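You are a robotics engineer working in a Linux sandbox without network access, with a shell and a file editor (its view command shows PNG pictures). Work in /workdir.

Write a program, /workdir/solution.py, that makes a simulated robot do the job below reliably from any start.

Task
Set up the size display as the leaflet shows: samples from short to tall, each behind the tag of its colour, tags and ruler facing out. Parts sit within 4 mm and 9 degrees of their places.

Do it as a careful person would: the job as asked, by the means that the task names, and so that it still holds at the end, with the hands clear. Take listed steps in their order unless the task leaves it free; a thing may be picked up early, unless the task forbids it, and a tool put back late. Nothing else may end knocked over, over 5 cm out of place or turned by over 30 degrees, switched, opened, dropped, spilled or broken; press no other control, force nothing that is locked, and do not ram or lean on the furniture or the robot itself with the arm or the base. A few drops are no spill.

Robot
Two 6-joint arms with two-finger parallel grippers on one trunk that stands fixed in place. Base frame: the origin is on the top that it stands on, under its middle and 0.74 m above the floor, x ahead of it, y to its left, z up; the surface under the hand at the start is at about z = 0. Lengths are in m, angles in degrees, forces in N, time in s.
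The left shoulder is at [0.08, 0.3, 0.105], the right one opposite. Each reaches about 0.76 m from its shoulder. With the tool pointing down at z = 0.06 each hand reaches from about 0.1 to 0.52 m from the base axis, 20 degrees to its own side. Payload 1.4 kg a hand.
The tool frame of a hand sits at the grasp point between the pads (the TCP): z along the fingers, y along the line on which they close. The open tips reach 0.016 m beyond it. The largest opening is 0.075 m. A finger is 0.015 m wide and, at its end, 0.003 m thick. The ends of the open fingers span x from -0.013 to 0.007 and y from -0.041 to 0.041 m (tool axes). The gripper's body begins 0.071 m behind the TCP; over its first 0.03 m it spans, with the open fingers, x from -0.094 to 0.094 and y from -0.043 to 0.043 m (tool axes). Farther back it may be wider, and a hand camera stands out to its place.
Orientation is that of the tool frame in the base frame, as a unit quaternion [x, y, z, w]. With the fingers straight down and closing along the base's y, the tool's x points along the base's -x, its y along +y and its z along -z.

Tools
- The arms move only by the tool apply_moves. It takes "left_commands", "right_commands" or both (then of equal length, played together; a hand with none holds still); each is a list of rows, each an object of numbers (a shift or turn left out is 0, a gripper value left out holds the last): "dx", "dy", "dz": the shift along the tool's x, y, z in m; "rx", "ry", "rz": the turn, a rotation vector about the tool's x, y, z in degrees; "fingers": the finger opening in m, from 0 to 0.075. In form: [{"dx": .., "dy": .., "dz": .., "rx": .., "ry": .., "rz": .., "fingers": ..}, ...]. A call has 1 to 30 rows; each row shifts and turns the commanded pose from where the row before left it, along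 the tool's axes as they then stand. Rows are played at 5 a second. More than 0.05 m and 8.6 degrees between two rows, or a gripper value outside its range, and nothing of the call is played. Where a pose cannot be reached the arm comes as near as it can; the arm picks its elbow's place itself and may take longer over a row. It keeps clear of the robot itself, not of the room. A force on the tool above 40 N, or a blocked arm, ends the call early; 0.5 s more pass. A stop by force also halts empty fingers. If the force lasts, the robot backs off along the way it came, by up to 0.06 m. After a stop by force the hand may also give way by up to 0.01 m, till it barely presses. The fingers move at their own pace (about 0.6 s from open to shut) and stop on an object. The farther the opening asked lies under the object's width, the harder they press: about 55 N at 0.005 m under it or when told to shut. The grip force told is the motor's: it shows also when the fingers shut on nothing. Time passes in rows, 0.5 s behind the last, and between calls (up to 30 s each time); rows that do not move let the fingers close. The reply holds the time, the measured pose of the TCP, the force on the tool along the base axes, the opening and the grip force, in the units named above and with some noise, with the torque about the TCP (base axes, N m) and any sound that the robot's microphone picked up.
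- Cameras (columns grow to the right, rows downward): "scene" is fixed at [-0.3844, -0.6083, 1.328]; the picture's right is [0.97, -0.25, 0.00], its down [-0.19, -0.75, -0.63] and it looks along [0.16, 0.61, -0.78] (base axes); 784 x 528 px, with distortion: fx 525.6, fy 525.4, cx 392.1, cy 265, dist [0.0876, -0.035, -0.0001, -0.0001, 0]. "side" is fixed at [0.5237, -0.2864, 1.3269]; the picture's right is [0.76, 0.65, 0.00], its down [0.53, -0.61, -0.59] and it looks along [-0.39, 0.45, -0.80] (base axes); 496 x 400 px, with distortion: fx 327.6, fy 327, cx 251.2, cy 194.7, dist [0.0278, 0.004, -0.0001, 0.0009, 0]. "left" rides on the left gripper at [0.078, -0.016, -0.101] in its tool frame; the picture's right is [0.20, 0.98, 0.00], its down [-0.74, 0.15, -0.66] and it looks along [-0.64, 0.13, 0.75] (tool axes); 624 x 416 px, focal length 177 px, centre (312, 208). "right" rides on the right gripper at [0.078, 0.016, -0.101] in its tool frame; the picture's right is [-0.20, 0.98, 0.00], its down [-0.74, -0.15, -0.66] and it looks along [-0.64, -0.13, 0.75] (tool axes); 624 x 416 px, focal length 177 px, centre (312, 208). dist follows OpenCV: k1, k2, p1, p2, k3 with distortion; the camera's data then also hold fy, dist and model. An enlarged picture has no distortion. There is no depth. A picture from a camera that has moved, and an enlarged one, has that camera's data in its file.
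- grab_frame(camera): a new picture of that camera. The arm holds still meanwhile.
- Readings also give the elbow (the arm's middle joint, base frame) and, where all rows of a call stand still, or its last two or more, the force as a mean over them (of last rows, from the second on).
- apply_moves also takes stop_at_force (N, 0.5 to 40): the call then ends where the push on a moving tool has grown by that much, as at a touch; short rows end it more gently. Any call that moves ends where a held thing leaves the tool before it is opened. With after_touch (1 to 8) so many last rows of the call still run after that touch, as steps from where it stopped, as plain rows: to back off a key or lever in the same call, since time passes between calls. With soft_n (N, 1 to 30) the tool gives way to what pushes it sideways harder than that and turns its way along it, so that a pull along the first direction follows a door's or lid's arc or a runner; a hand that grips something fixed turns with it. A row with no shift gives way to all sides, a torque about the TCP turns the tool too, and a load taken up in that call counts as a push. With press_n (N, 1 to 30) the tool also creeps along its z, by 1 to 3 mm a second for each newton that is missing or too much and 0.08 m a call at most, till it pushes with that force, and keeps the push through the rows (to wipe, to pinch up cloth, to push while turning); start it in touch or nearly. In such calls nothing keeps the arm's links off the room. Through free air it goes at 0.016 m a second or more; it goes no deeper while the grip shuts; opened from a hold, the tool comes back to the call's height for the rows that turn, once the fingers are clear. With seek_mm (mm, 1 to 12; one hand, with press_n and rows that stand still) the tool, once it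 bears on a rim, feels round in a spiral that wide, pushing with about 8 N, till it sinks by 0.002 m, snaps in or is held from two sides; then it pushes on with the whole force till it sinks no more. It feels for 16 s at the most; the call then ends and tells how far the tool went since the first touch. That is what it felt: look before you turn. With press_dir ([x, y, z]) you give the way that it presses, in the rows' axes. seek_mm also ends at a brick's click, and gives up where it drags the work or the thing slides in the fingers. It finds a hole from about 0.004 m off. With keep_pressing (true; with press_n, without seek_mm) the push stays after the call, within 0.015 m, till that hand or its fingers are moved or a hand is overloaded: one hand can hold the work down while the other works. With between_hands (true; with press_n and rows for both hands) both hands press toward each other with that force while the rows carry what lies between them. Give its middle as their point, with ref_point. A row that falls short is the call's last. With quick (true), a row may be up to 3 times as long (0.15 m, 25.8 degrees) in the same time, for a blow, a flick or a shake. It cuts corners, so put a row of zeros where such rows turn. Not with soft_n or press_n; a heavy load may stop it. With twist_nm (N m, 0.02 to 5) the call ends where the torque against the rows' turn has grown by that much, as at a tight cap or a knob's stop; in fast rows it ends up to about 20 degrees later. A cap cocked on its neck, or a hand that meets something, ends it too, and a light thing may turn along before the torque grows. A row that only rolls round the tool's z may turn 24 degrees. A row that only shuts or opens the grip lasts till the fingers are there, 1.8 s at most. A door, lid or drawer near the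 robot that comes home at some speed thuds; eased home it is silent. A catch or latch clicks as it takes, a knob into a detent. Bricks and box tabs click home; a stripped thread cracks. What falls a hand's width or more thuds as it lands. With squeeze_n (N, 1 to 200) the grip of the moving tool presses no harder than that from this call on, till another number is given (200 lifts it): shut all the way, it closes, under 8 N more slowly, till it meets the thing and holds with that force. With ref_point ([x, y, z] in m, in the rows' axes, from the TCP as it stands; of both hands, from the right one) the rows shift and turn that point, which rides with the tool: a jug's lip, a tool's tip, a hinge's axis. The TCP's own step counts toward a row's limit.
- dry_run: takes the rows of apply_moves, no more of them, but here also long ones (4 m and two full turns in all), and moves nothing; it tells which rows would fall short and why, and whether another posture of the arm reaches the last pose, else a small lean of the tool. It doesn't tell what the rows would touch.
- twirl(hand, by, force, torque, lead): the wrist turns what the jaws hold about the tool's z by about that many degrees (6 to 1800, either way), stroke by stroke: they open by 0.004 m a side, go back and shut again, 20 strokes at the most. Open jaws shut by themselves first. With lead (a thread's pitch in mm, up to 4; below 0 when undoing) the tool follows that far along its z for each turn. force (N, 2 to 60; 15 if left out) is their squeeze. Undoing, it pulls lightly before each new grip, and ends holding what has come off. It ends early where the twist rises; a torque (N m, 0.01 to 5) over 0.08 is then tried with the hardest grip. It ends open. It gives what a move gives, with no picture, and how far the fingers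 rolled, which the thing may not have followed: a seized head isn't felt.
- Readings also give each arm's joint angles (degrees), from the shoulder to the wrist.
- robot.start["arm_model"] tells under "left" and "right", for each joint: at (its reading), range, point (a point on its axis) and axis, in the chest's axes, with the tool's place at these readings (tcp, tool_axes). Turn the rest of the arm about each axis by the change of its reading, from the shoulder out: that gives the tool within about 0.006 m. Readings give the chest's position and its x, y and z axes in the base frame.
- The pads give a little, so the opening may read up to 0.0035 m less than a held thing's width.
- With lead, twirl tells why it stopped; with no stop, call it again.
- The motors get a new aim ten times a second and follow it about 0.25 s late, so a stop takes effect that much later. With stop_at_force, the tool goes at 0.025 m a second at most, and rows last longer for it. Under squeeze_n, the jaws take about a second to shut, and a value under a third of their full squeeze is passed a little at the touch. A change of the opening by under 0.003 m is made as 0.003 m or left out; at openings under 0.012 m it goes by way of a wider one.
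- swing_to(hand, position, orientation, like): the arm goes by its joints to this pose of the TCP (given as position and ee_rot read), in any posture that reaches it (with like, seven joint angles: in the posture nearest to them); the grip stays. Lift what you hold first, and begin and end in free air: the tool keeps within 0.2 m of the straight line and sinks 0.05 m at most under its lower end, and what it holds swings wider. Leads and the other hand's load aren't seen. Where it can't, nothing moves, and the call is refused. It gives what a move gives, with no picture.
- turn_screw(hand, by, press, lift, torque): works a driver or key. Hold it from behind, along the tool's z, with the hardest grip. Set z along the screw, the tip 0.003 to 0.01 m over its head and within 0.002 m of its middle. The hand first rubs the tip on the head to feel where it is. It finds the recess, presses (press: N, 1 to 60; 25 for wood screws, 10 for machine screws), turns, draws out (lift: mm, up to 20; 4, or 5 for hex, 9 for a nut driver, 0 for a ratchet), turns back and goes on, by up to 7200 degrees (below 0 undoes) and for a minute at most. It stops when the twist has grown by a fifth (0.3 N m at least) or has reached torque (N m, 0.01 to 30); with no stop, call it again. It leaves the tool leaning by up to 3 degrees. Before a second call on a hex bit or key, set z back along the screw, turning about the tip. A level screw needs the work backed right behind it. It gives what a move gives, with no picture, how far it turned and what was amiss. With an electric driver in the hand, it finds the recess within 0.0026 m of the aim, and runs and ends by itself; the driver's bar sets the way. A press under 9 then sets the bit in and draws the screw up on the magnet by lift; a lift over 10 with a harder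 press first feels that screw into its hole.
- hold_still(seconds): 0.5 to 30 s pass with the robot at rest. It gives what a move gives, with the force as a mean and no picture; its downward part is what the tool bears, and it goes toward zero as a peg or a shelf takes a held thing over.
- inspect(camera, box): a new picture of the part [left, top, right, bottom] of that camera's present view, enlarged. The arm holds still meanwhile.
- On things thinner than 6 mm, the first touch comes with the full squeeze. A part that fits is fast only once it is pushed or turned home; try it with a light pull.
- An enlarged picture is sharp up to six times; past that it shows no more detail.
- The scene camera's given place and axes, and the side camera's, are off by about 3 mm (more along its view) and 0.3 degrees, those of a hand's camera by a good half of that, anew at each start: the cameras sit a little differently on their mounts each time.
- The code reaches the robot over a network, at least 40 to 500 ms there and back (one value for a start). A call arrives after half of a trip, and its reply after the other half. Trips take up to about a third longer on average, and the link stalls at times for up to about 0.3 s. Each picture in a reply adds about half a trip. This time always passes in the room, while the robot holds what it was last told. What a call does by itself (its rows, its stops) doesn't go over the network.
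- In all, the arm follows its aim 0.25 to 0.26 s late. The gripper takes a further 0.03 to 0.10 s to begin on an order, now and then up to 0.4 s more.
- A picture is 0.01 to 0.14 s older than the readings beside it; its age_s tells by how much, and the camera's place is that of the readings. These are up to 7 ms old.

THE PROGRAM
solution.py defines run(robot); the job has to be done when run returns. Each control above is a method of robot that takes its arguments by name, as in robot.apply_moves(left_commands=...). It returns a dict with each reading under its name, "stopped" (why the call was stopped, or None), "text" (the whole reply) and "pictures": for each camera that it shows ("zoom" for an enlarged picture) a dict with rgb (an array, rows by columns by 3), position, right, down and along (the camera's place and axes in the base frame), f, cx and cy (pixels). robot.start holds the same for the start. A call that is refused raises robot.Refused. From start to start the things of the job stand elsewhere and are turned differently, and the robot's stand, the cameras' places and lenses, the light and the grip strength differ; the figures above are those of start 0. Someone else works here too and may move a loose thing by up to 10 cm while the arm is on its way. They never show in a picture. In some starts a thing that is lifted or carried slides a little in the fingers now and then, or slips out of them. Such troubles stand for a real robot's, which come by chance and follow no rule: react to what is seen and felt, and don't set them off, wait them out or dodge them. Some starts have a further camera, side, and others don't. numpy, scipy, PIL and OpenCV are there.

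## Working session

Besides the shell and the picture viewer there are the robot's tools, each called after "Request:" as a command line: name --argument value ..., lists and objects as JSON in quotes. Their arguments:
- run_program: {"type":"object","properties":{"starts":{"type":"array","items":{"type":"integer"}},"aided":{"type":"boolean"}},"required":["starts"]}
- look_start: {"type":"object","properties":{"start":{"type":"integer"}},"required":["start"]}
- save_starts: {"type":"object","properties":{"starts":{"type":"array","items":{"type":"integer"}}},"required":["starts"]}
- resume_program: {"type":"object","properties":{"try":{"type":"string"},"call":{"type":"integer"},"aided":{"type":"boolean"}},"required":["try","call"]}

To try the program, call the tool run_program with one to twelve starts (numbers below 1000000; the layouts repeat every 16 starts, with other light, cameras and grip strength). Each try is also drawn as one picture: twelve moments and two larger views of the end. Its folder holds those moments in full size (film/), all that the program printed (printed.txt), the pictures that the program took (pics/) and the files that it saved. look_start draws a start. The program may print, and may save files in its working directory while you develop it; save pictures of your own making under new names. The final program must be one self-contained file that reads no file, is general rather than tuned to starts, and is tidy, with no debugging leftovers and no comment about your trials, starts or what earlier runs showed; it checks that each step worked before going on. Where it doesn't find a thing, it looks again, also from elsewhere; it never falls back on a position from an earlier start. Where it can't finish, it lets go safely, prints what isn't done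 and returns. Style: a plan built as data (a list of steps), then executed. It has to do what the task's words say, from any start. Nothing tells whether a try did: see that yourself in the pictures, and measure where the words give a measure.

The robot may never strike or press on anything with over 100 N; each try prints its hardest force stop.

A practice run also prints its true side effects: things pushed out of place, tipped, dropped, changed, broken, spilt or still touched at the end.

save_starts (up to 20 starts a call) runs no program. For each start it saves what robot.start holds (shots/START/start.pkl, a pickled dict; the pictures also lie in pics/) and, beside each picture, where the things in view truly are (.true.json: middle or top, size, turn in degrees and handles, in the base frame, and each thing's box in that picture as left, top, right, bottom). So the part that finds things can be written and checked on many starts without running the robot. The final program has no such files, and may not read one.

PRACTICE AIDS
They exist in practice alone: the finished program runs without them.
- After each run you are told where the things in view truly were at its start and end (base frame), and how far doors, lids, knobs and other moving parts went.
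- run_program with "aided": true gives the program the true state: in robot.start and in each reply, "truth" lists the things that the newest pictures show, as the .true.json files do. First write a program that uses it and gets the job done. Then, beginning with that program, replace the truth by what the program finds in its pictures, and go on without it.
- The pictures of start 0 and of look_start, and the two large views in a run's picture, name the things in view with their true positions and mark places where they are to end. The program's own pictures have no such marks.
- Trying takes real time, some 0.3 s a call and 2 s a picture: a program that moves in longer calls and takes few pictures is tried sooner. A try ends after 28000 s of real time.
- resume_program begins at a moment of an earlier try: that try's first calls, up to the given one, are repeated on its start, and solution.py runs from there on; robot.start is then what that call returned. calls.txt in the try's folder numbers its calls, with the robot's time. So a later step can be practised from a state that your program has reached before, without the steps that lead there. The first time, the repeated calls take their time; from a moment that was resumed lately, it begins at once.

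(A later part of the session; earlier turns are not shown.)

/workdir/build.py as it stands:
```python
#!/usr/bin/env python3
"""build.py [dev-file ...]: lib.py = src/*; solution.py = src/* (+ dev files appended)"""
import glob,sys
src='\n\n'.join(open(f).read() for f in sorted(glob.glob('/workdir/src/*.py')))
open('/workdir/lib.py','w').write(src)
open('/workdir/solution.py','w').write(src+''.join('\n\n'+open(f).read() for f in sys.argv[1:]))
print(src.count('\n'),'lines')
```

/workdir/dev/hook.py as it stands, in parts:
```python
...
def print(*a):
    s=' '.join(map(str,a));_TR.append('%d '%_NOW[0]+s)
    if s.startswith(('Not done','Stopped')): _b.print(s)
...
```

```bash
cd /workdir; cat src/70*.py src/80*.py; cat dev/hook.py
```

```text
# ---------------------------------------------------------------- the skills

def around(thing, room):
    """The corners of a box round a thing."""
    return np.vstack([apply(thing.pose, thing.shape.corners) + room * np.array(way) for way in np.vstack([np.eye(3), -np.eye(3)])])


@dataclass
class Load:
    """A part that is in a hand, the seat that it is meant for, and how often it has missed that."""
    part: Thing
    grip: Grip
    seat: Seat
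    misses: int = 0


class Worker:
    def __init__(self, robot):
        self.arms = [Arm(robot, hand) for hand in SIDES]
        self.scene, self.load = None, None
        self.arm = self.arms[0]     # the one that is out over the bench

    # Getting about

    def room(self, arm, **limits):
        if self.load and self.load.grip.arm is arm:
            return Room(self.scene, arm, arm.width, apply(inv(self.load.grip.tool), self.load.part.shape.skin), **limits)
        return Room(self.scene, arm, arm.opening, **limits)

    def park(self, **limits):
        if joint_distance(self.arm.read, self.arm.parked) > 0.02:
            self.room(self.arm, **limits).go(self.arm.parked)

    def use(self, arm):
        if arm is not self.arm:
            self.park()
            self.arm = arm

    def walk_round(self, arm, points, near, far, count, **limits):
        """Stop at several places from which the arm's camera sees these points."""
        self.use(arm)
        room, used = self.room(arm, **limits), []
        with suppress(Failed):
            arm.rise(TRAVEL_GAP - room.gaps(arm.read[None])[0, 0])
        for _ in range(count):
            q = room.vantage(points, near, far, used)
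            if q is not None:
                used.append(q)
                with suppress(Failed):
                    room.go(q)
                    yield

    def nearest_arm(self, thing):
        return min(self.arms, key=lambda arm: norm((arm.foot - thing.pose)[:3, 3]))

    # Looking

    def sweep(self, yaws):
        """Views of the whole bench from both hands, high above it."""
        views = []
        for arm in self.arms:
            for way in (1, -1):
                for yaw in yaws[::way]:
                    arm.travel([raised(yaw * arm.side, -15 * way * arm.side, 90 * way * arm.side)])
                    views += [look(arm), zoom(arm, (0, 0, 312, 208)), zoom(arm, (312, 0, 624, 208))]
            arm.travel([arm.parked])
        return views

    def survey(self):
        """Find the things. Views of the board, from afar and then from ever nearer, tell the arms' errors."""
        for arm in self.arms:
            arm.rise(0.03)
            arm.travel([raised(arm.read[0] / DEG)], fingers=0.012)
        views = self.sweep(range(-80, 101, 30))
        for arm in self.arms:
            arm.gains = whiteness([view.rgb for view in views[::3] if view.arm is arm])
        self.scene = Scene(self.arms, views, find_board(views))
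        for margin in (25 * MM, 0.0):
            board, things = self.scene.board, self.scene.others(self.scene.board)
            top = apply(board.pose, [row[0] for row in BOARD.rims[::5]])
            for arm in self.arms:
                views += [look(arm, around(board, 0.02)) for _ in self.walk_round(arm, top, 0.17, 0.3 + 2 * margin, 4, margin=margin)]
                self.park(margin=margin)
            pose = calibrate(views, board.pose, 12 * MM, things=things, roam=True)
            self.scene = Scene(self.arms, views, calibrate(views, pose, 5 * MM, things=things))
        self.settle_doubts()

    def seek(self, thing, radius, floor=0.0):
        """Look for a thing round the place where it was, from several sides; tells whether it is found."""
        middle = apply(thing.pose, thing.shape.corners.mean(0))
        ring = middle + Rod.spokes(np.arange(8) * np.pi / 4) * (radius + thing.shape.radius)
        arm, views = self.load.grip.arm if self.load else self.nearest_arm(thing), []
        for _ in self.walk_round(arm, np.vstack([middle, (middle + ring) / 2]), 0.16 + radius / 2, 0.27 + radius / 2, 5, floor=floor):
            views.append(look(arm, np.vstack([ring, around(thing, 0.01)])))
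            if len(views) >= 3 and self.scene.find_again(thing, views, radius):
                return True
        return False

    def settle_doubts(self):
        """Take a closer look at the glimpses of parts that are still missing."""
        for part in list(self.scene.doubts):
            if self.scene.missing(part.shape):
                self.scene.doubts.remove(part)
                self.seek(part, 0.03)

    def look_again(self, name, shape):
        """Search for a missing part where it was glimpsed, then all over the bench from new places."""
        self.settle_doubts()
        if self.scene.missing(shape):
            self.park()
            self.scene.find_parts(name, shape, self.sweep(np.arange(-75, 96, 28) + RANDOM.uniform(-5, 5)), rests(shape))
            self.settle_doubts()

    def in_hand(self):
        if not self.load:
            return []
        self.load.part.pose = self.load.grip.arm.tool() @ inv(self.load.grip.tool)
        return [self.load.part]

    def look_round(self):
        """A wide view, in which everything has to be where it was."""
        view = look(self.arm)
        self.scene.watch(view, self.in_hand())
        return view

    def relocate(self, thing, view, reach=10 * MM, tilt=0.4 * DEG):
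        """Correct the pose of a resting thing and its contents by a near view; gives how far it was off."""
        group = [inner for inner in self.scene.with_contents(thing) if inner is thing or inner.shape.height < 0.05]
        spread = sliding(thing.pose, reach, 6 * DEG if thing.shape.turns or lying(thing.pose) else 1e-4, 3 * MM, tilt)
        seen = fit(Group(group), [view], thing.pose, spread, self.scene.others(*group) + self.in_hand(), reach, lenient=True)
        print("   see", thing.name, round(seen.support, 2), seen.count, untwist(inv(thing.pose) @ seen.pose) / U)  # dbg
        if seen.support < 0.5 or seen.count < 12:
            raise Lost(thing)
        off = norm(seen.pose[:3, 3] - thing.pose[:3, 3])
        self.scene.move(thing, seen.pose)
        return off

    def measure_grip(self, view):
        """Correct how the part sits in the hand: it may have slid or swung between the pads."""
        part, grip = self.load.part, self.load.grip
        if not grip.is_shut_on_part():
            raise Failed(f"the {part.name} slipped out of the fingers")
        held, best = inv(grip.tool), 0.25
        for slid, swung in ((1, 0), (3, 0), (3, -15), (3, 15), (3, -30), (3, 30)):
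            start = PAD @ turn(Y, swung * DEG) @ inv(PAD) @ held
            spread = spread_in(start, [2 * MM * slid, 1 * MM, 2 * MM * slid, 0.6 * DEG, 1.5 * DEG * slid ** 2, 0.8 * DEG])
            seen = fit(part.shape, [view], view.tool @ start, spread, self.scene.things, 6 * MM * slid, lenient=True)
            print("   held", round(seen.support, 2), seen.count, untwist(inv(view.tool) @ seen.pose @ inv(held)) / U)  # dbg
            if seen.support > best + 0.15 and seen.count >= 12:
                grip.tool, best = inv(seen.pose) @ view.tool, seen.support
            if best > 0.8:
                break

    def sight(self, seat):
        """Measure the seat's holder and the part in the hand in one picture."""
        place = Thing("seat", PLINTH, seat.pose)
        view = look(self.arm, np.vstack([around(self.in_hand()[0], 0.008), around(place, 0.04)]))
        self.measure_grip(view)
        self.relocate(seat.holder, view, 5 * MM)

    # Taking and placing

    def take(self, part, grip, seat):
        arm, opening = grip.arm, grip.width + SPARE
        holder = self.scene.holder_of(part)
        self.use(arm)
        if arm.opening > opening:
            arm.set_fingers(opening)
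        for _ in range(3):
            tool = part.pose @ grip.tool
            way = way_out(self.scene, arm, part, part.pose, tool, grip.width)[1]
            if way is None:
                raise Failed(f"there is no room to take the {part.name}")
            self.room(arm).go(arm.solve(shift(*way) @ tool))
            if arm.opening < opening:
                arm.set_fingers(opening)
            view = self.look_round()
            if holder and part.shape.turns == 1:
                off = self.relocate(holder, view)
                with suppress(Lost):
                    self.relocate(holder, look(arm, around(part, 0.05)), 4 * MM)
            else:
                off = self.relocate(part, look(arm, around(part, 0.025)))
            if off < 7 * MM:
                break
        tool, depth = part.pose @ grip.tool, self.scene.depth_of(part)
        try:
            arm.glide(shift(*way * 0.75) @ tool)
            arm.glide(shift(*way * 0.08) @ tool)
            arm.home_in(tool, PAD[:3, 3], 1.5 * MM)
            print("   land", untwist(inv(tool) @ arm.tool()) / U)  # dbg
            arm.set_fingers(0)
            print("   width", arm.width / MM, grip.width / MM)  # dbg
            if not grip.is_shut_on_part():
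                raise Lost(part)
        except Failed:
            arm.set_fingers(opening)
            arm.glide(shift(*way) @ tool)
            raise
        grip.tool = grip.tool @ twist(untwist(inv(tool) @ arm.tool()) * [1, 0, 1, 0, 1, 0])     # the pads square up the rest
        self.scene.things.remove(part)
        self.load = Load(part, grip, seat)
        arm.glide(shift(z=depth + HOVER) @ arm.tool(arm.read))
        self.measure_grip(look(arm, around(self.in_hand()[0], 0.012)))

    def insert(self):
        """Dip the part's toe into the seat, draw it to the wall, stand the part up there and press it home. Gives its pose."""
        part, grip, arm = self.load.part, self.load.grip, self.arm
        for margin in (0, -2.5 * MM):
            cost, entry = choose_entry(self.scene, part, grip, self.load.seat, variants(part.shape), margin)
            if np.isfinite(cost):
                break
        else:
            raise Failed(f"there is no room to set the {part.name} in")
        seat = entry.seat
        print("  entry", round(cost, 2), entry.toe / MM, entry.slant / DEG, "in tool", unit(entry.inset) @ grip.tool[:3, :3])  # dbg
        for _ in range(3):
            self.room(arm).go(arm.solve(entry.pose(HOVER) @ grip.tool))
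            if self.relocate(seat.holder, self.look_round(), 12 * MM) < 8 * MM:
                break
        self.sight(seat)
        arm.glide(entry.pose(5 * MM) @ grip.tool)
        self.sight(seat)
        toe = apply(inv(grip.tool), entry.toe)
        wall = apply(entry.pose(0, 0), entry.toe)
        toward = -seat.pose[:3, :3] @ entry.inset / INSET
        across = seat.pose[:3, Y] if part.shape.turns == 1 else unit(toward)

        def off():
            return apply(arm.tool(), toe) - wall

        def dbg(tag):  # dbg
            print("    ", tag, off() @ seat.pose[:3, :3] / MM, untwist(inv(seat.pose) @ arm.tool() @ inv(grip.tool))[3:] / DEG, (arm.aim - arm.read) / DEG)  # dbg

        arm.home_in(entry.pose(1.5 * MM) @ grip.tool, toe, 0.7 * MM)
        dbg("over")  # dbg
        arm.nudge(toe, -UP * (off()[Z] + INSET + 0.5 * MM))
        dbg("dip ")  # dbg
        for force in (0.8, 1.6, 2.4, 3.2):
            if off()[Z] < -2.5 * MM:
                break
            arm.sway(toe, force * across)
            dbg("sway")  # dbg
        if off()[Z] > -2.5 * MM:
            raise Failed(f"the {part.name} missed its seat")
        arm.nudge(toe, (1 - off() @ toward / (toward @ toward * MM)) * MM * toward - UP * np.clip(off()[Z] + INSET, 0, 0.5 * MM))
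        dbg("wall")  # dbg
        arm.sway(toe, 0.2 * across, 0.9 * toward)
        dbg("push")  # dbg
        home = seat.pose @ grip.tool
        arm.glide(shift(z=max(seat.depth + off()[Z] - 3 * MM, 0)) @ home, 0.015, toe, 1.1 * toward - 2 * UP)
        dbg("up  ")  # dbg
        arm.glide(home, 0.015, toe, -4 * UP)
        dbg("home")  # dbg
        for _ in range(2):
            if off()[Z] + seat.depth > 2 * MM:
                arm.wiggle(toe, -2 * UP)
                dbg("wigg")  # dbg
        if off()[Z] + seat.depth > 3.5 * MM:
            raise Failed(f"the {part.name} did not go in")
        return seat.pose

    def set_down(self):
        """Stand the part on the bare bench. Gives its pose."""
        part, grip, seat, arm = self.load.part, self.load.grip, self.load.seat, self.arm
        costs = station_costs(self.scene, arm, part, seat.pose, 0.0, grip.tool[None], np.array([grip.width]))[0]
        if np.isinf(costs.min()):
            raise Failed(f"there is no room to set the {part.name} down")
        pose = seat.pose @ variants(part.shape)[costs.argmin()]
        self.room(arm).go(arm.solve(shift(z=HOVER) @ pose @ grip.tool))
        self.measure_grip(look(arm, around(self.in_hand()[0], 0.012)))
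        arm.glide(pose @ grip.tool, 0.015, inv(grip.tool)[:3, 3], -3 * UP)
        return standing(*self.in_hand()[0].pose[:2, 3], heading(pose))

    def place(self):
        """Bring the part to its seat, let go of it and look how it stands."""
        part, grip, seat, arm = self.load.part, self.load.grip, self.load.seat, self.arm
        part.pose = self.insert() if seat.depth else self.set_down()
        arm.play([arm.read, arm.read])
        arm.set_fingers(grip.width + SPARE)
        self.load = None
        tool = arm.tool(arm.read)
        way = way_out(self.scene, arm, part, part.pose, shift(z=2 * MM) @ tool, grip.width)[1]
        self.scene.things.append(part)
        arm.glide(shift(*UP * 0.03 if way is None else way) @ tool, 0.05)
        view = look(arm, around(part, 0.04))
        if seat.depth:
            self.relocate(seat.holder, view, 5 * MM)
        self.relocate(part, view, 4 * MM, 3 * DEG)

    # Deciding

    def stops_for(self, part, seats=()):
        """Where a part can wait while the hand takes a new grip: on the bench or, if it is thin, in a slot."""
        if part.shape.turns != 1:
            return self.scene.open_spots()
        seats = [*seats] + [Seat(rack, local, RACK.height - local[Z, 3]) for rack in self.scene.like(RACK)
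                            for local in (RACK_SEATS[:1] if part.shape is RULER else RACK_SEATS[1:])]
        return [Seat(stop.holder, stop.local @ turn(Z, yaw), stop.depth) for stop in seats for yaw in (0, np.pi)
                if all(norm((stop.pose - thing.pose)[:3, 3]) > 0.01 for thing in self.scene.others(part, stop.holder))]

    def choose(self, parts, seat):
        """Which of these parts to take, the grip, and where to take it: to the seat or to a stop on the way."""
        parts = [part for part in parts if norm((part.pose - seat.pose)[:3, 3]) < 0.025] or parts
        starts = [(part, (part.pose, self.scene.depth_of(part))) for part in parts]
        moves = [(grip.cost, part, grip, seat) for part, start in starts if (grip := choose_grip(self.scene, part, start, seat))]
        for part, start in () if moves else starts:
            for stop in self.stops_for(part, [seat]):
                if (second := choose_grip(self.scene, part, (stop.pose, stop.depth), seat)) and (
                        first := choose_grip(self.scene, part, start, stop)):
                    moves.append((first.cost + second.cost, part, first, stop))
        return min(moves, key=lambda move: move[0])[1:] if moves else None

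    def recover(self, trouble):
        """Get clear after something went wrong, and find what is lost."""
        print("  TROUBLE", trouble)  # dbg
        lost = trouble.thing if isinstance(trouble, Lost) else None
        with suppress(Failed):
            if self.load and not self.load.grip.is_shut_on_part():
                lost, self.load = self.in_hand()[0], None
                lost.pose = standing(*lost.pose[:2, 3])
            if self.load:
                self.load.misses += 1
                rim = self.load.seat.pose[Z, 3] + self.load.seat.depth
                self.arm.rise(rim + HOVER - self.in_hand()[0].pose[Z, 3])
            if lost and not self.seek(lost, 0.13, min(lost.pose[Z, 3] + lost.shape.height, 0.13)) and lost.shape.holds:
                self.scene.things = self.scene.others(lost)

    def put_aside(self):
        """Put whatever is in the hand down where it can wait."""
        for stop in self.stops_for(self.load.part) if self.load else ():
            try:
                if self.load:
                    self.load.seat = stop
                    self.place()
            except Failed as trouble:
                self.recover(trouble)

    def set_up(self, name, shape, seat, is_placed):
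        """Get a part of this shape into the seat, in several attempts if need be."""
        trouble, searched = "it does not stay in its place", False
        for _ in range(10):
            try:
                if self.load and self.load.misses >= 3:
                    self.put_aside()
                if not self.load:
                    if any(seat.has(part) for part in self.scene.like(shape)):
                        return
                    parts = [part for part in self.scene.like(shape) if not is_placed(part)]
                    if not parts and not searched:
                        searched = True
                        self.look_again(name, shape)
                        continue
                    if not (move := self.choose(parts, seat)):
                        trouble = "it is out of reach" if parts else "it was not found"
                        break
                    print("  take", move[0].name, move[0].pose[:3, 3] / MM, move[1].arm.hand, round(move[1].cost, 2), round(lean(move[1].tool @ TOOL_DOWN) / DEG), round(move[1].width / MM), move[2] is seat)  # dbg
                    self.take(*move)
                self.place()
            except Failed as failure:
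                trouble = str(failure)
                self.recover(failure)
        self.put_aside()
        raise Failed(trouble)

    def review(self):
        """Look at the whole display from several sides, and find whatever has left its place."""
        board = self.scene.board
        for _ in self.walk_round(self.nearest_arm(board), around(board, 0.0)[:8], 0.22, 0.34, 3, margin=10 * MM):
            try:
                self.look_round()
            except Lost as trouble:
                self.recover(trouble)
# ---------------------------------------------------------------- the plan

@dataclass(eq=False)
class Step:
    """A part, and its place on the board: x and y, and the heights of the seat's floor and rim (mm)."""
    stage: int              # the number of its picture on the leaflet
    what: str
    shape: Shape
    x: float
    y: float
    floor: float
    rim: float
    after: "Step" = None    # the step that makes its seat

    def seat(self, board):
        return Seat(board, shift(self.x * MM, self.y * MM, self.floor * MM), (self.rim - self.floor) * MM)

    def is_done(self, scene):
        return bool(scene) and any(self.seat(scene.board).has(part) for part in scene.like(self.shape))


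PLAN = [Step(2, f"plinth {k + 1}", PLINTH, x, 20, 20, 28) for k, x in enumerate(PLACES)]
PLAN += [Step(3, name, shape, plinth.x, 20, 30, 48, plinth) for (name, shape), plinth in zip(SAMPLES.items(), PLAN)]
PLAN += [Step(4, "ruler", RULER, RULER_PLACE, 20, 8, 28)]
PLAN += [Step(5, f"{name}'s tag", shape, x, -40, 16, 28) for (name, shape), x in zip(TAGS.items(), PLACES)]


def carry_out(worker, troubles):
    """Do the steps that are not done, stage by stage; one that fails gets a second turn at the end of its stage."""
    scene = worker.scene

    def is_placed(part):
        return any(step.shape is part.shape and step.seat(scene.board).has(part) for step in PLAN)

    for _, stage in itertools.groupby(PLAN, lambda step: step.stage):
        for step in list(stage) * 2:
            if step.after and not step.after.is_done(scene):
                troubles[step] = f"{step.after.what} is not in place"
            elif not step.is_done(scene) and not worker.load:
                print("STEP", step.what)  # dbg
                try:
                    worker.set_up(step.what, step.shape, step.seat(scene.board), is_placed)
                except Failed as failure:
                    troubles[step] = failure


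def run(robot):
    worker, troubles = Worker(robot), {}
    try:
        worker.survey()
        carry_out(worker, troubles)
        print("STEP review")  # dbg
        worker.review()
        carry_out(worker, troubles)
        worker.park()
    except Failed as failure:
        print(f"Stopped, as {failure}.")
    for step in PLAN:
        if not step.is_done(worker.scene):
            print(f"Not done: {step.what}, as {troubles.get(step, 'the work did not get that far')}.")
import pickle as _pickle, traceback as _tb, builtins as _b, sys as _sys
_TR=[];_NOW=[0]
def print(*a):
    s=' '.join(map(str,a));_TR.append('%d '%_NOW[0]+s)
    if s.startswith(('Not done','Stopped')): _b.print(s)
class _Logger:
    def __init__(s, robot):
        s.r, s.start, s.Refused, s.log = robot, robot.start, robot.Refused, []
        s.keep('start', {}, robot.start)
    def keep(s, name, kw, reply):
        r = {k: v for k, v in reply.items() if k != 'text' or name in ('dry_run',) or kw.get('press_n') or reply.get('stopped')}
        r['pictures'] = {c: {k: v for k, v in p.items() if k != 'rgb'} for c, p in reply.get('pictures', {}).items()}
        s.log.append((name, kw, r));_NOW[0]=len(s.log)-1
    def __getattr__(s, name):
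        def call(**kw):
            try: reply = getattr(s.r, name)(**kw)
            except s.Refused as e:
                s.log.append((name, kw, dict(refused=str(e)))); raise
            s.keep(name, kw, reply); return reply
        return call
_fit=fit;NOTES=[];_FITS=[]
def _nm(shape): return ([k for k,s in ALLSHAPES.items() if s is shape]+[None])[0]
def fit(shape,views,pose,spread,things=(),reach=.008,slack=0.0,lenient=False):
    f=_fit(shape,views,pose,spread,things,reach,slack,lenient)
    who=_sys._getframe(1).f_code.co_name
    if len(views)==1 and who not in('calibrate','settle','<genexpr>','find_board'):
        v=views[0];nm=[(_nm(m.shape),m.pose) for m in shape.members] if isinstance(shape,Group) else _nm(shape)
        if nm: _FITS.append(dict(call=_NOW[0],who=who,shape=nm,start=pose,pose=f.pose,spread=spread,reach=reach,lenient=lenient,support=f.support,count=f.count,hand=v.arm.hand,q=v.q,pull=v.pull,width=v.width,error=v.arm.error.copy(),gains=v.arm.gains,
            things=[(_nm(t.shape),t.pose) for t in things if _nm(t.shape)]))
    return f
ALLSHAPES=dict(board=BOARD,rack=RACK,tray=TRAY,leaflet=LEAFLET,plinth=PLINTH,ruler=RULER,**SAMPLES,**{k+' tag':s for k,s in TAGS.items()})
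_run = run
def run(robot):
    np.set_printoptions(precision=1,suppress=True,linewidth=170)
    L = _Logger(robot)
    try: _run(L)
    except Exception: print(_tb.format_exc()[-1500:]);_b.print(_tb.format_exc()[-200:])
    finally:
        _pickle.dump(L.log, open('log.pkl', 'wb')); _pickle.dump(NOTES, open('notes.pkl', 'wb')); _pickle.dump(_FITS, open('fits.pkl', 'wb')); open('trace.txt','w').write('\n'.join(_TR)+'\n')
        _b.print('troubles',sum('TROUBLE' in t for t in _TR))
import copy as _copy
_recover=Worker.recover;_choose=Worker.choose
def _snap(w,tag):
    S=w.scene;ld=w.load
    NOTES.append(dict(call=_NOW[0],tag=tag,things=[(_nm(t.shape),t.pose.copy(),t.berth) for t in S.things],taken=np.packbits(S.taken),arm=w.arm.hand,
        arms=[dict(error=a.error,read=a.read,aim=a.aim,width=a.width,opening=a.opening,barred=list(a.barred),gains=a.gains) for a in w.arms],
        load=ld and (_nm(ld.part.shape),ld.grip.tool.copy(),ld.grip.width,_nm(ld.seat.holder.shape),ld.seat.local,ld.seat.depth)))
def _rec(w,t): _snap(w,str(t));return _recover(w,t)
def _cho(w,*a):
    m=_choose(w,*a)
    if m is None or not NOTES: _snap(w,'choose')
    return m
Worker.recover=_rec;Worker.choose=_cho
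```

```bash
cd /workdir; export OMP_NUM_THREADS=1; python3 build.py dev/hook.py; python3 -c "
import solution; print('ok')"; cp -r src tmp/src_ctx6; cat dev/tb.py dev/tr.py; ls runs
```

```text
1894 lines
ok
import sys,re
# tb.py run... : troubles per step
for d in sys.argv[1:]:
    out=[];step=''
    for l in open('/workdir/runs/%s/trace.txt'%d):
        if 'STEP' in l: step=l.split('STEP')[1].strip();new=True
        elif 'TROUBLE' in l:
            t=l.split('TROUBLE')[1].strip().replace('the ','').replace(' is not where it was',' LOST')
            if out and out[-1][1]==t and not new: out[-1][2]+=1
            else: out.append([('['+step+'] ' if new else '')+l.split()[0],t,1])
            new=False
    print(d,'; '.join('%s %s%s'%(a,t,' x%d'%n if n>1 else '') for a,t,n in out)[:1100])
import sys,re
# tr.py run_start [from-step-substring] [n] : compact trace
t=open('/workdir/runs/%s/trace.txt'%sys.argv[1]).read().split('\n');on=len(sys.argv)<3;out=[]
for l in t:
    if not on and 'STEP' in l and sys.argv[2] in l: on=True
    if on: out.append(re.sub(r' +',' ',l).replace('[ ','[').replace(' ]',']').replace('-0. ','0 ').replace('. ',' ').replace('.]',']'))
print('\n'.join(out[:int(sys.argv[3]) if len(sys.argv)>3 else 60]))
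002_start1
003_start0
004_start1
005_start1
006_start0
006_start12
006_start17
006_start18
006_start5
007_start1
008_start12
009_start20
010_start32
010_start33
010_start34
010_start35
010_start37
010_start38
010_start39
010_start40
011_start36
011_start41
011_start42
011_start43
011_start44
011_start45
011_start46
011_start47
012_start8
013_start8
014_start48
014_start49
014_start57
014_start61
015_start49
015_start57
015_start61
015_start62
016_start0
016_start1
017_start64
017_start65
017_start70
017_start73
018_start82
018_start83
018_start85
018_start86
018_start88
018_start91
```

Request:
run_program --starts '[98,104]' --aided true

```text
start 98: the program ran to its end; ended at 1377 s after 940 calls; force stops 0; side effects: none; picture: runs/019_start98/film.png
truly, at the start (base frame, m): display board middle [0.374, 0.176, 0.014], turned 87.0 degrees; short ruler middle [0.257, 0.329, 0.087], turned -88.0 degrees; plinth middle [0.152, 0.174, 0.014], turned 48.0 degrees; key light middle [0.477, 0.031, 0.027], turned -130.0 degrees; size tag middle [0.263, 0.12, 0.032], turned -88.0 degrees; plinth middle [0.329, 0.488, 0.014], turned 97.0 degrees; pill capsule middle [0.178, 0.064, 0.034], turned 22.0 degrees; size tag middle [0.256, 0.279, 0.032], turned -88.0 degrees; plinth middle [0.418, 0.46, 0.014], turned 125.0 degrees; match case middle [0.197, -0.068, 0.042], turned 7.0 degrees; size tag middle [0.265, 0.068, 0.032], turned -88.0 degrees; plinth middle [0.238, 0.405, 0.014], turned -54.0 degrees; monocular middle [0.503, -0.108, 0.05], turned -122.0 degrees; size tag middle [0.258, 0.226, 0.032], turned -88.0 degrees; plinth middle [0.569, 0.477, 0.014], turned -90.0 degrees; penlight middle [0.355, -0.045, 0.066], turned -90.0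 degrees
truly, at the end (base frame, m): display board middle [0.374, 0.176, 0.014], turned 87.0 degrees; short ruler middle [0.351, 0.042, 0.09], turned 87.0 degrees; plinth middle [0.357, 0.251, 0.034], turned -93.0 degrees; key light middle [0.35, 0.093, 0.057], turned -149.0 degrees; size tag middle [0.41, 0.089, 0.036], turned 87.0 degrees; plinth middle [0.35, 0.092, 0.034], turned 87.0 degrees; pill capsule middle [0.352, 0.144, 0.064], turned -41.0 degrees; size tag middle [0.413, 0.142, 0.036], turned 87.0 degrees; plinth middle [0.352, 0.144, 0.034], turned 87.0 degrees; match case middle [0.354, 0.198, 0.072], turned 154.0 degrees; size tag middle [0.416, 0.194, 0.036], turned 87.0 degrees; plinth middle [0.355, 0.198, 0.034], turned -93.0 degrees; monocular middle [0.357, 0.251, 0.08], turned -50.0 degrees; size tag middle [0.418, 0.248, 0.036], turned 87.0 degrees; plinth middle [0.36, 0.304, 0.034], turned -3.0 degrees; penlight middle [0.36, 0.303, 0.091], turned -48.0 degrees
troubles 3

start 104: the program ran to its end; ended at 2562 s after 1700 calls; force stops 0; side effects: none; picture: runs/019_start104/film.png
truly, at the start (base frame, m): display board middle [0.458, 0.353, 0.014], turned 87.0 degrees; short ruler middle [0.236, 0.507, 0.087], turned -87.0 degrees; plinth middle [0.418, 0.603, 0.014], turned 145.0 degrees; key light middle [0.119, 0.183, 0.027], turned 114.0 degrees; size tag middle [0.245, 0.298, 0.032], turned -87.0 degrees; plinth middle [0.204, 0.577, 0.014], turned 21.0 degrees; pill capsule middle [0.503, 0.044, 0.034], turned -57.0 degrees; size tag middle [0.237, 0.457, 0.032], turned -87.0 degrees; plinth middle [0.129, 0.409, 0.014], turned -72.0 degrees; match case middle [0.32, 0.38, 0.042], turned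 100.0 degrees; size tag middle [0.247, 0.245, 0.032], turned -87.0 degrees; plinth middle [0.283, 0.671, 0.014], turned 145.0 degrees; monocular middle [0.185, 0.141, 0.05], turned -122.0 degrees; size tag middle [0.24, 0.404, 0.032], turned -87.0 degrees; plinth middle [0.378, 0.801, 0.014], turned -116.0 degrees; penlight middle [0.352, 0.145, 0.066], turned -92.0 degrees
truly, at the end (base frame, m): display board middle [0.457, 0.353, 0.014], turned 87.0 degrees; short ruler middle [0.429, 0.219, 0.091], turned 87.0 degrees; plinth middle [0.432, 0.269, 0.034], turned 87.0 degrees; key light middle [0.431, 0.27, 0.057], turned 140.0 degrees; size tag middle [0.511, 0.265, 0.02], turned 87.0 degrees; plinth middle [0.438, 0.376, 0.034], turned 87.0 degrees; pill capsule middle [0.434, 0.323, 0.064], turned 60.0 degrees; plinth middle [0.444, 0.481, 0.034], turned 177.0 degrees; match case middle [0.437, 0.376, 0.072], turned 112.0 degrees; plinth middle [0.435, 0.323, 0.034], turned 177.0 degrees; monocular middle [0.441, 0.428, 0.08], turned 69.0 degrees; plinth middle [0.441, 0.428, 0.034], turned -93.0 degrees; penlight middle [0.444, 0.481, 0.091], turned -50.0 degrees; light bar middle [0.23, -0.33, 0.02], turned -90.0 degrees; tag rack middle [0.238, 0.372, 0.012], turned -88.0 degrees; bar rest middle [0.257, -0.33, 0.009], turned -90.0 degrees
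Not done: ruler, as it is out of reach.
troubles 7
```

```bash
cd /workdir; python3 dev/tb.py 019_start98 019_start104; python3 dev/tr.py 019_start104 ruler 130 | cut -c1-170
```

```text
019_start98 [plinth 3] 340 plinth did not go in; [ruler] 654 tag rack LOST; [monocular's tag] 858 monocular's tag missed its seat
019_start104 [plinth 5] 350 left arm has no way past robot's body x3; [match case] 466 left hand did not get to its place; [ruler] 576 ruler LOST; [pill capsule's tag] 1233 left hand did not get to its place; 1254 pill capsule's tag did not go in
529 STEP ruler
529 take ruler [244 507.2 4.3] left 4.47 24 3 True
535 see tag rack 1.0 45 [0.7 -0.3 1.6 0 0.1 -0]
536 see tag rack 1.0 44 [0 -0.1 0.8 0 0.1 -0]
541 land [0.8 0.7 0.2 0 0.1 -0.2]
542 width 1.9 3.0
545 held 0.91 30 [-0.5 -0.7 0.3 -0.1 0.1 0.1]
545 entry 0.3 [-14 0 0] [0 -13 0] in tool [-0.9 0 -0.4]
550 see display board 0.88 95 [2.9 -0.4 0 0 0 0]
551 held 0.89 32 [0.2 -0.3 0.1 0.3 0.3 0.1]
551 see display board 0.7 75 [0.3 0 -0.5 0.1 0 -0.1]
554 held 0.92 36 [0.2 -0.3 0.1 0.3 0.3 0.1]
554 see display board 0.78 79 [0.9 -0.7 -1.7 0.1 0 0.1]
560 over [3.6 0 2.6] [0 -13 -0.1] [0 -0.7 0.8 -1 1.4 0.3]
561 dip [4.7 -0.7 -2.5] [0.4 -13.3 -0] [0.1 1.2 0.6 -0.9 1.1 0.1]
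562 sway [4.5 -0.6 -2.5] [0.6 -13.2 0.1] [0 1.1 0.8 -1 1.2 0]
563 wall [3.8 -1.2 -2.7] [0.5 -12.9 0.1] [0 1.4 0.6 -0.9 -1.1 0.1]
564 push [-3.8 -1.4 -3.6] [0.6 -11.3 0.1] [-0.2 1.1 0.3 -0.5 -0.8 0.1]
566 up [-5.4 -0.2 -11.4] [0.3 1 -0] [0.1 0.9 0 0.4 -0.3 -0.5]
568 home [-4.4 -0.2 -18] [0 0.6 -0.3] [0.4 0 1.6 -1.6 3.9 -0.3]
570 wigg [-4 -0.5 -18.7] [-0.6 0.5 -0.8] [0.4 0.9 1.2 -1.1 5.3 0.2]
576 see display board 0.65 51 [0.2 1.8 -0.5 0 -0.1 0.3]
576 see ruler 0.49 31 [-0.2 -2.3 0.1 -1.1 -0.1 0.1]
576 TROUBLE the ruler is not where it was
736 ruler [0.41, 0.38, 0.23, 0.17, 0.13, 0.12, 0.11, 0.11, 0.04, 0.03]
745 again ruler [0.41, 0.41, 0.34, 0.18] [3.7 -6 78.9 0.1 -179.9 -6.1]
756 again ruler [0.14, 0.06, 0.21] [-2.4 1.2 6 -2.8 -0.5 -0.3]
759 again ruler [0.11, 0.24] [-0.8 1 6.8 -2.8 -1.3 -0.2]
762 again ruler [0.1, 0.07, 0.3] [-1.6 1.1 5.5 -3.2 -0.7 -0.1]
779 again ruler [0.06, 0.03] [-17.4 -5.5 0 0 0 -35.4]
782 again ruler [0.08, 0.03] [-11.9 9.7 0 0 0 -20.7]
785 again ruler [0.06, 0.05] [-10.2 11.7 0 0 0 -119.2]
795 again ruler [0.1, 0.0] [-18.6 23.7 0 0 0 -133.3]
798 again ruler [0.1, 0.0] [-18.5 23.7 0 0 0 -134.3]
807 again ruler [0.08, 0.01, 0.02] [21.7 -8.4 0 0 0 -24.5]
810 again ruler [0.06, 0.01, 0.02] [21.9 -8.4 0 0 0 -24.7]
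814 again ruler [0.07, 0.02, 0.02] [23.9 -9.9 0 0 0 -29.2]
828 again ruler [0.0] [0 0 0 0 0 0]
839 again ruler [0.0] [0 0 0 0 0 0]
842 again ruler [0.0] [0 0 0 0 0 0]
845 again ruler [0.21, 0.1, 0.07] [-7 0 67.4 0 -175.2 -0]
859 again ruler [0.03] [8.6 0 0.1 -0.4 -4 -0]
864 again ruler [0.02] [8.6 0 0.1 -0.4 -4 -0]
869 again ruler [0.02] [7.1 0 0 -0.2 -3.4 -0]
869 STEP ruler
1029 ruler [0.46, 0.31, 0.15, 0.15, 0.14, 0.1, 0.09, 0.04, 0.04, 0.0]
1039 again ruler [0.07, 0.23] [7.9 1.4 -7.7 -3.4 -2.7 -0.4]
1051 again ruler [0.07, 0.05] [0.3 6.4 0 0 0 -9.2]
1054 again ruler [0.07, 0.04] [-1.3 6.2 0 0 0 -24.7]
1058 again ruler [0.09, 0.05] [-8.5 -1 0 0 0 169.7]
1077 again ruler [0.04, 0.02] [12 -12.9 0 0 0 65.2]
1081 again ruler [0.05, 0.02] [20 -8.4 0 0 0 -9.1]
1084 again ruler [0.05, 0.02] [11.9 -12.8 0 0 0 -114.3]
1093 again ruler [0.07, 0.01] [24.1 1.9 0 0 0 94.8]
1096 again ruler [0.07, 0.01] [24.9 3.4 0 0 0 92.3]
1110 again ruler [0.05] [4.2 0.2 -0.1 -0.2 -2.8 0]
1115 again ruler [0.05] [3.2 0.1 -0.1 0 -1.9 0]
1120 again ruler [0.04] [3.2 0.1 -0.1 0 -1.9 0]
1134 again ruler [0.03, 0.1, 0.0] [12.9 0 -70.2 0 -16.1 0]
1137 again ruler [0.03, 0.07, 0.0] [12.9 0 -70.2 0 -16.1 0]
1140 again ruler [0.02, 0.05, 0.07] [-3.5 0 0 0 -7.7 0]
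1151 again ruler [0.0] [0 0 0 0 0 -0]
1154 again ruler [0.01, 0.0] [-5.1 0 63.7 0 -177.6 -0]
1157 again ruler [0.0, 0.0] [-5.1 0 63.7 0 -177.6 -0]
1157 STEP key light's tag
1157 take key light's tag [251.4 297.6 14.3] left 2.31 0 4 True
1161 see tag rack 0.93 115 [0.2 0.6 -1.1 0 0 0.2]
1162 see tag rack 0.98 101 [-0.4 -0.2 -1 -0.1 0 0]
1167 land [-0.5 0.8 0.9 -0.4 -0.1 0]
1168 width 3.0 4.0
1171 held 1.0 21 [-0.6 -0.4 -0.1 0 0.4 -0.3]
1171 entry 0.2 [18 0 0] [0 13 0] in tool [-1 0 0]
1176 see display board 0.82 94 [-4.4 0 1.9 0 0.4 -0.2]
1177 held 0.95 20 [-0.1 0 0 0 0 -0]
1177 see display board 0.6 53 [0.2 -0.1 -0.5 0.1 0.3 -0.1]
1179 held 0.95 20 [0 0 0.2 -0.2 0.1 -0]
1179 see display board 0.65 52 [-0.9 -0.2 0.5 0.1 0.1 -0.1]
1185 over [-3.9 -0.1 1.5] [0 12.8 -0.1] [-0.1 -1.3 -0.4 0.4 0.3 -0.2]
1186 dip [-3.9 -3.5 -0.7] [-0.5 12.8 -0.3] [-0.1 1.3 -0.4 0.1 0.3 -0.1]
1187 sway [-3.9 -4 -2.1] [-0.1 12.6 -0.3] [0 0.7 0.4 -0.4 0.2 -0.1]
1189 sway [-3.9 -10.8 -1.9] [-1.5 12.5 -0.6] [0 0.8 0.2 1.1 0.1 -0]
1191 sway [-4.3 -15.1 -3.9] [-2.1 12.5 -0.9] [0 0.5 0.3 2 0.1 0.1]
1192 wall [-1.4 -15.1 -4.2] [-2.1 11.9 -1] [0 0.7 0.4 1.9 1.1 0.4]
1193 push [4 -15.3 -5.6] [-2 10.5 -1] [0.1 0.6 0.1 2.2 0.8 0.4]
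1195 up [9.1 -14.7 -10] [-2.7 -1.2 0.5] [-0.5 1.1 1.2 2.9 0.1 0.7]
1197 home [1.2 -15 -15.7] [-3 0.4 0.1] [-0.5 0.1 0.8 4.5 -1.8 0.7]
1203 see display board 0.54 66 [-0.5 0 0.2 -0.1 -0.5 0.2]
1203 see key light's tag 0.81 22 [2.5 -0.2 0 -1.8 0.7 -0.3]
1203 STEP pill capsule's tag
1203 take pill capsule's tag [245.7 456.7 12.8] left 2.62 8 4 True
1208 see tag rack 0.94 107 [1.3 -2 0.8 0 0 -0.3]
1209 see tag rack 0.97 89 [-0.6 -0.2 -0.6 0 -0.1 -0.1]
1214 land [-0.1 -0.2 -0.1 -0.3 0 0.1]
1215 width 3.0 4.0
1218 held 0.95 19 [-0.4 -0.5 0 0 0.1 -0.1]
1218 entry 0.35 [18 0 0] [0 13 0] in tool [-1 0 -0.1]
1223 see display board 0.68 77 [-0.8 0.8 -0.1 0 -0.1 -0.2]
1224 held 1.0 20 [-0.1 0 0.1 -0.1 -0.1 -0.1]
1224 see display board 0.55 43 [3.4 0.2 1.8 0.1 0.1 -0.1]
1227 held 1.0 20 [0 0 0.1 0 0 -0.1]
1227 see display board 0.56 52 [0.6 -0.8 -1.2 0 -0.2 0.3]
1233 TROUBLE the left hand did not get to its place
1235 entry 0.35 [18 0 0] [0 13 0] in tool [-1 0 -0.1]
1237 see display board 0.67 82 [-4.9 0.3 0.5 0 -0.1 -0.3]
1238 held 1.0 20 [0 0 0 0.1 0.1 -0]
1238 see display board 0.55 41 [4.6 0.2 1.9 0 0.1 -0.1]
1241 held 1.0 20 [0 0 0.1 0 -0.1 -0]
1241 see display board 0.55 46 [1.5 0 -0.6 0.1 0.1 0.4]
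1243 over [-4.9 0 1.8] [0.1 12.9 -0.3] [0.2 -0.8 -0.2 0.2 0.4 -0.3]
1244 dip [-4.4 -2.3 -3] [0.1 12.9 -0.3] [0.2 1.1 -0.3 0.1 0.4 -0.3]
1245 wall [0 -2.8 -3.2] [0.2 11.7 -0.1] [0.2 0.9 0 -0.7 0.6 -0.4]
1246 push [7.2 -2.9 -3.1] [0.3 10.5 0.1] [0.2 0.7 0.2 -0.7 0.4 -0.3]
1248 up [8.2 -0.1 -2.3] [-0.4 -1.2 0.7] [-0.3 0.1 0.9 -0.6 0 0.3]
1250 home [6.7 0 -4] [-0.2 -1.5 0.3] [-0.3 2.4 2.2 -1.7 -4 -0.5]
1252 wigg [6 -0.3 -4.2] [-0.2 -2 -0.4] [-0.1 3.2 2 -1.4 -5.5 -0.2]
1254 wigg [5.7 -0.4 -4.4] [-0.3 -2 -0.4] [-0.1 3.9 2.2 -1.3 -6.6 -0.2]
1254 TROUBLE the pill capsule's tag did not go in
1256 entry 0.36 [18 0 0] [0 13 0] in tool [-1 0 -0.1]
1259 see display board 0.69 90 [-4 -0.1 -2 0 -0.3 0.1]
1260 held 1.0 20 [0 0 0 0 0.1 -0]
1260 see display board 0.56 43 [4.2 0.3 2 0 0.1 -0.2]
1263 held 1.0 20 [0 0 -0.1 0.1 0 0.1]
1263 see display board 0.57 45 [-1.9 -0.5 -1.4 -0.1 -0.1 -0.5]
1264 over [-4.6 -0.3 1.8] [-0.2 13 -0.1] [-0.2 -1.2 0.5 -0.6 0.5 -0.3]
1265 dip [-4.6 0.1 -7.3] [0.7 13.1 -0.3] [-0.2 0.7 0.1 -0.4 0.5 -0]
1266 wall [-2.8 -0.1 -8.2] [0.7 12.3 -0.3] [-0.1 0.8 -0.2 -0.2 1.2 -0.1]
1267 push [-2.8 -0.6 -8.3] [0.8 11.9 -0.6] [0.3 0.7 -0.1 -0.2 1.8 -0.1]
1269 up [-1.2 0 -13.8] [0.3 0.1 -0.2] [0.2 1.2 1 -0.8 1.3 0.5]
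1271 home [-1.8 0.2 -13.7] [-0.2 0.3 0] [0.2 0.4 0.6 -0.1 -2 0.3]
1276 see display board 0.75 57 [0.8 0.9 -0.4 -0.3 0 0.6]
```

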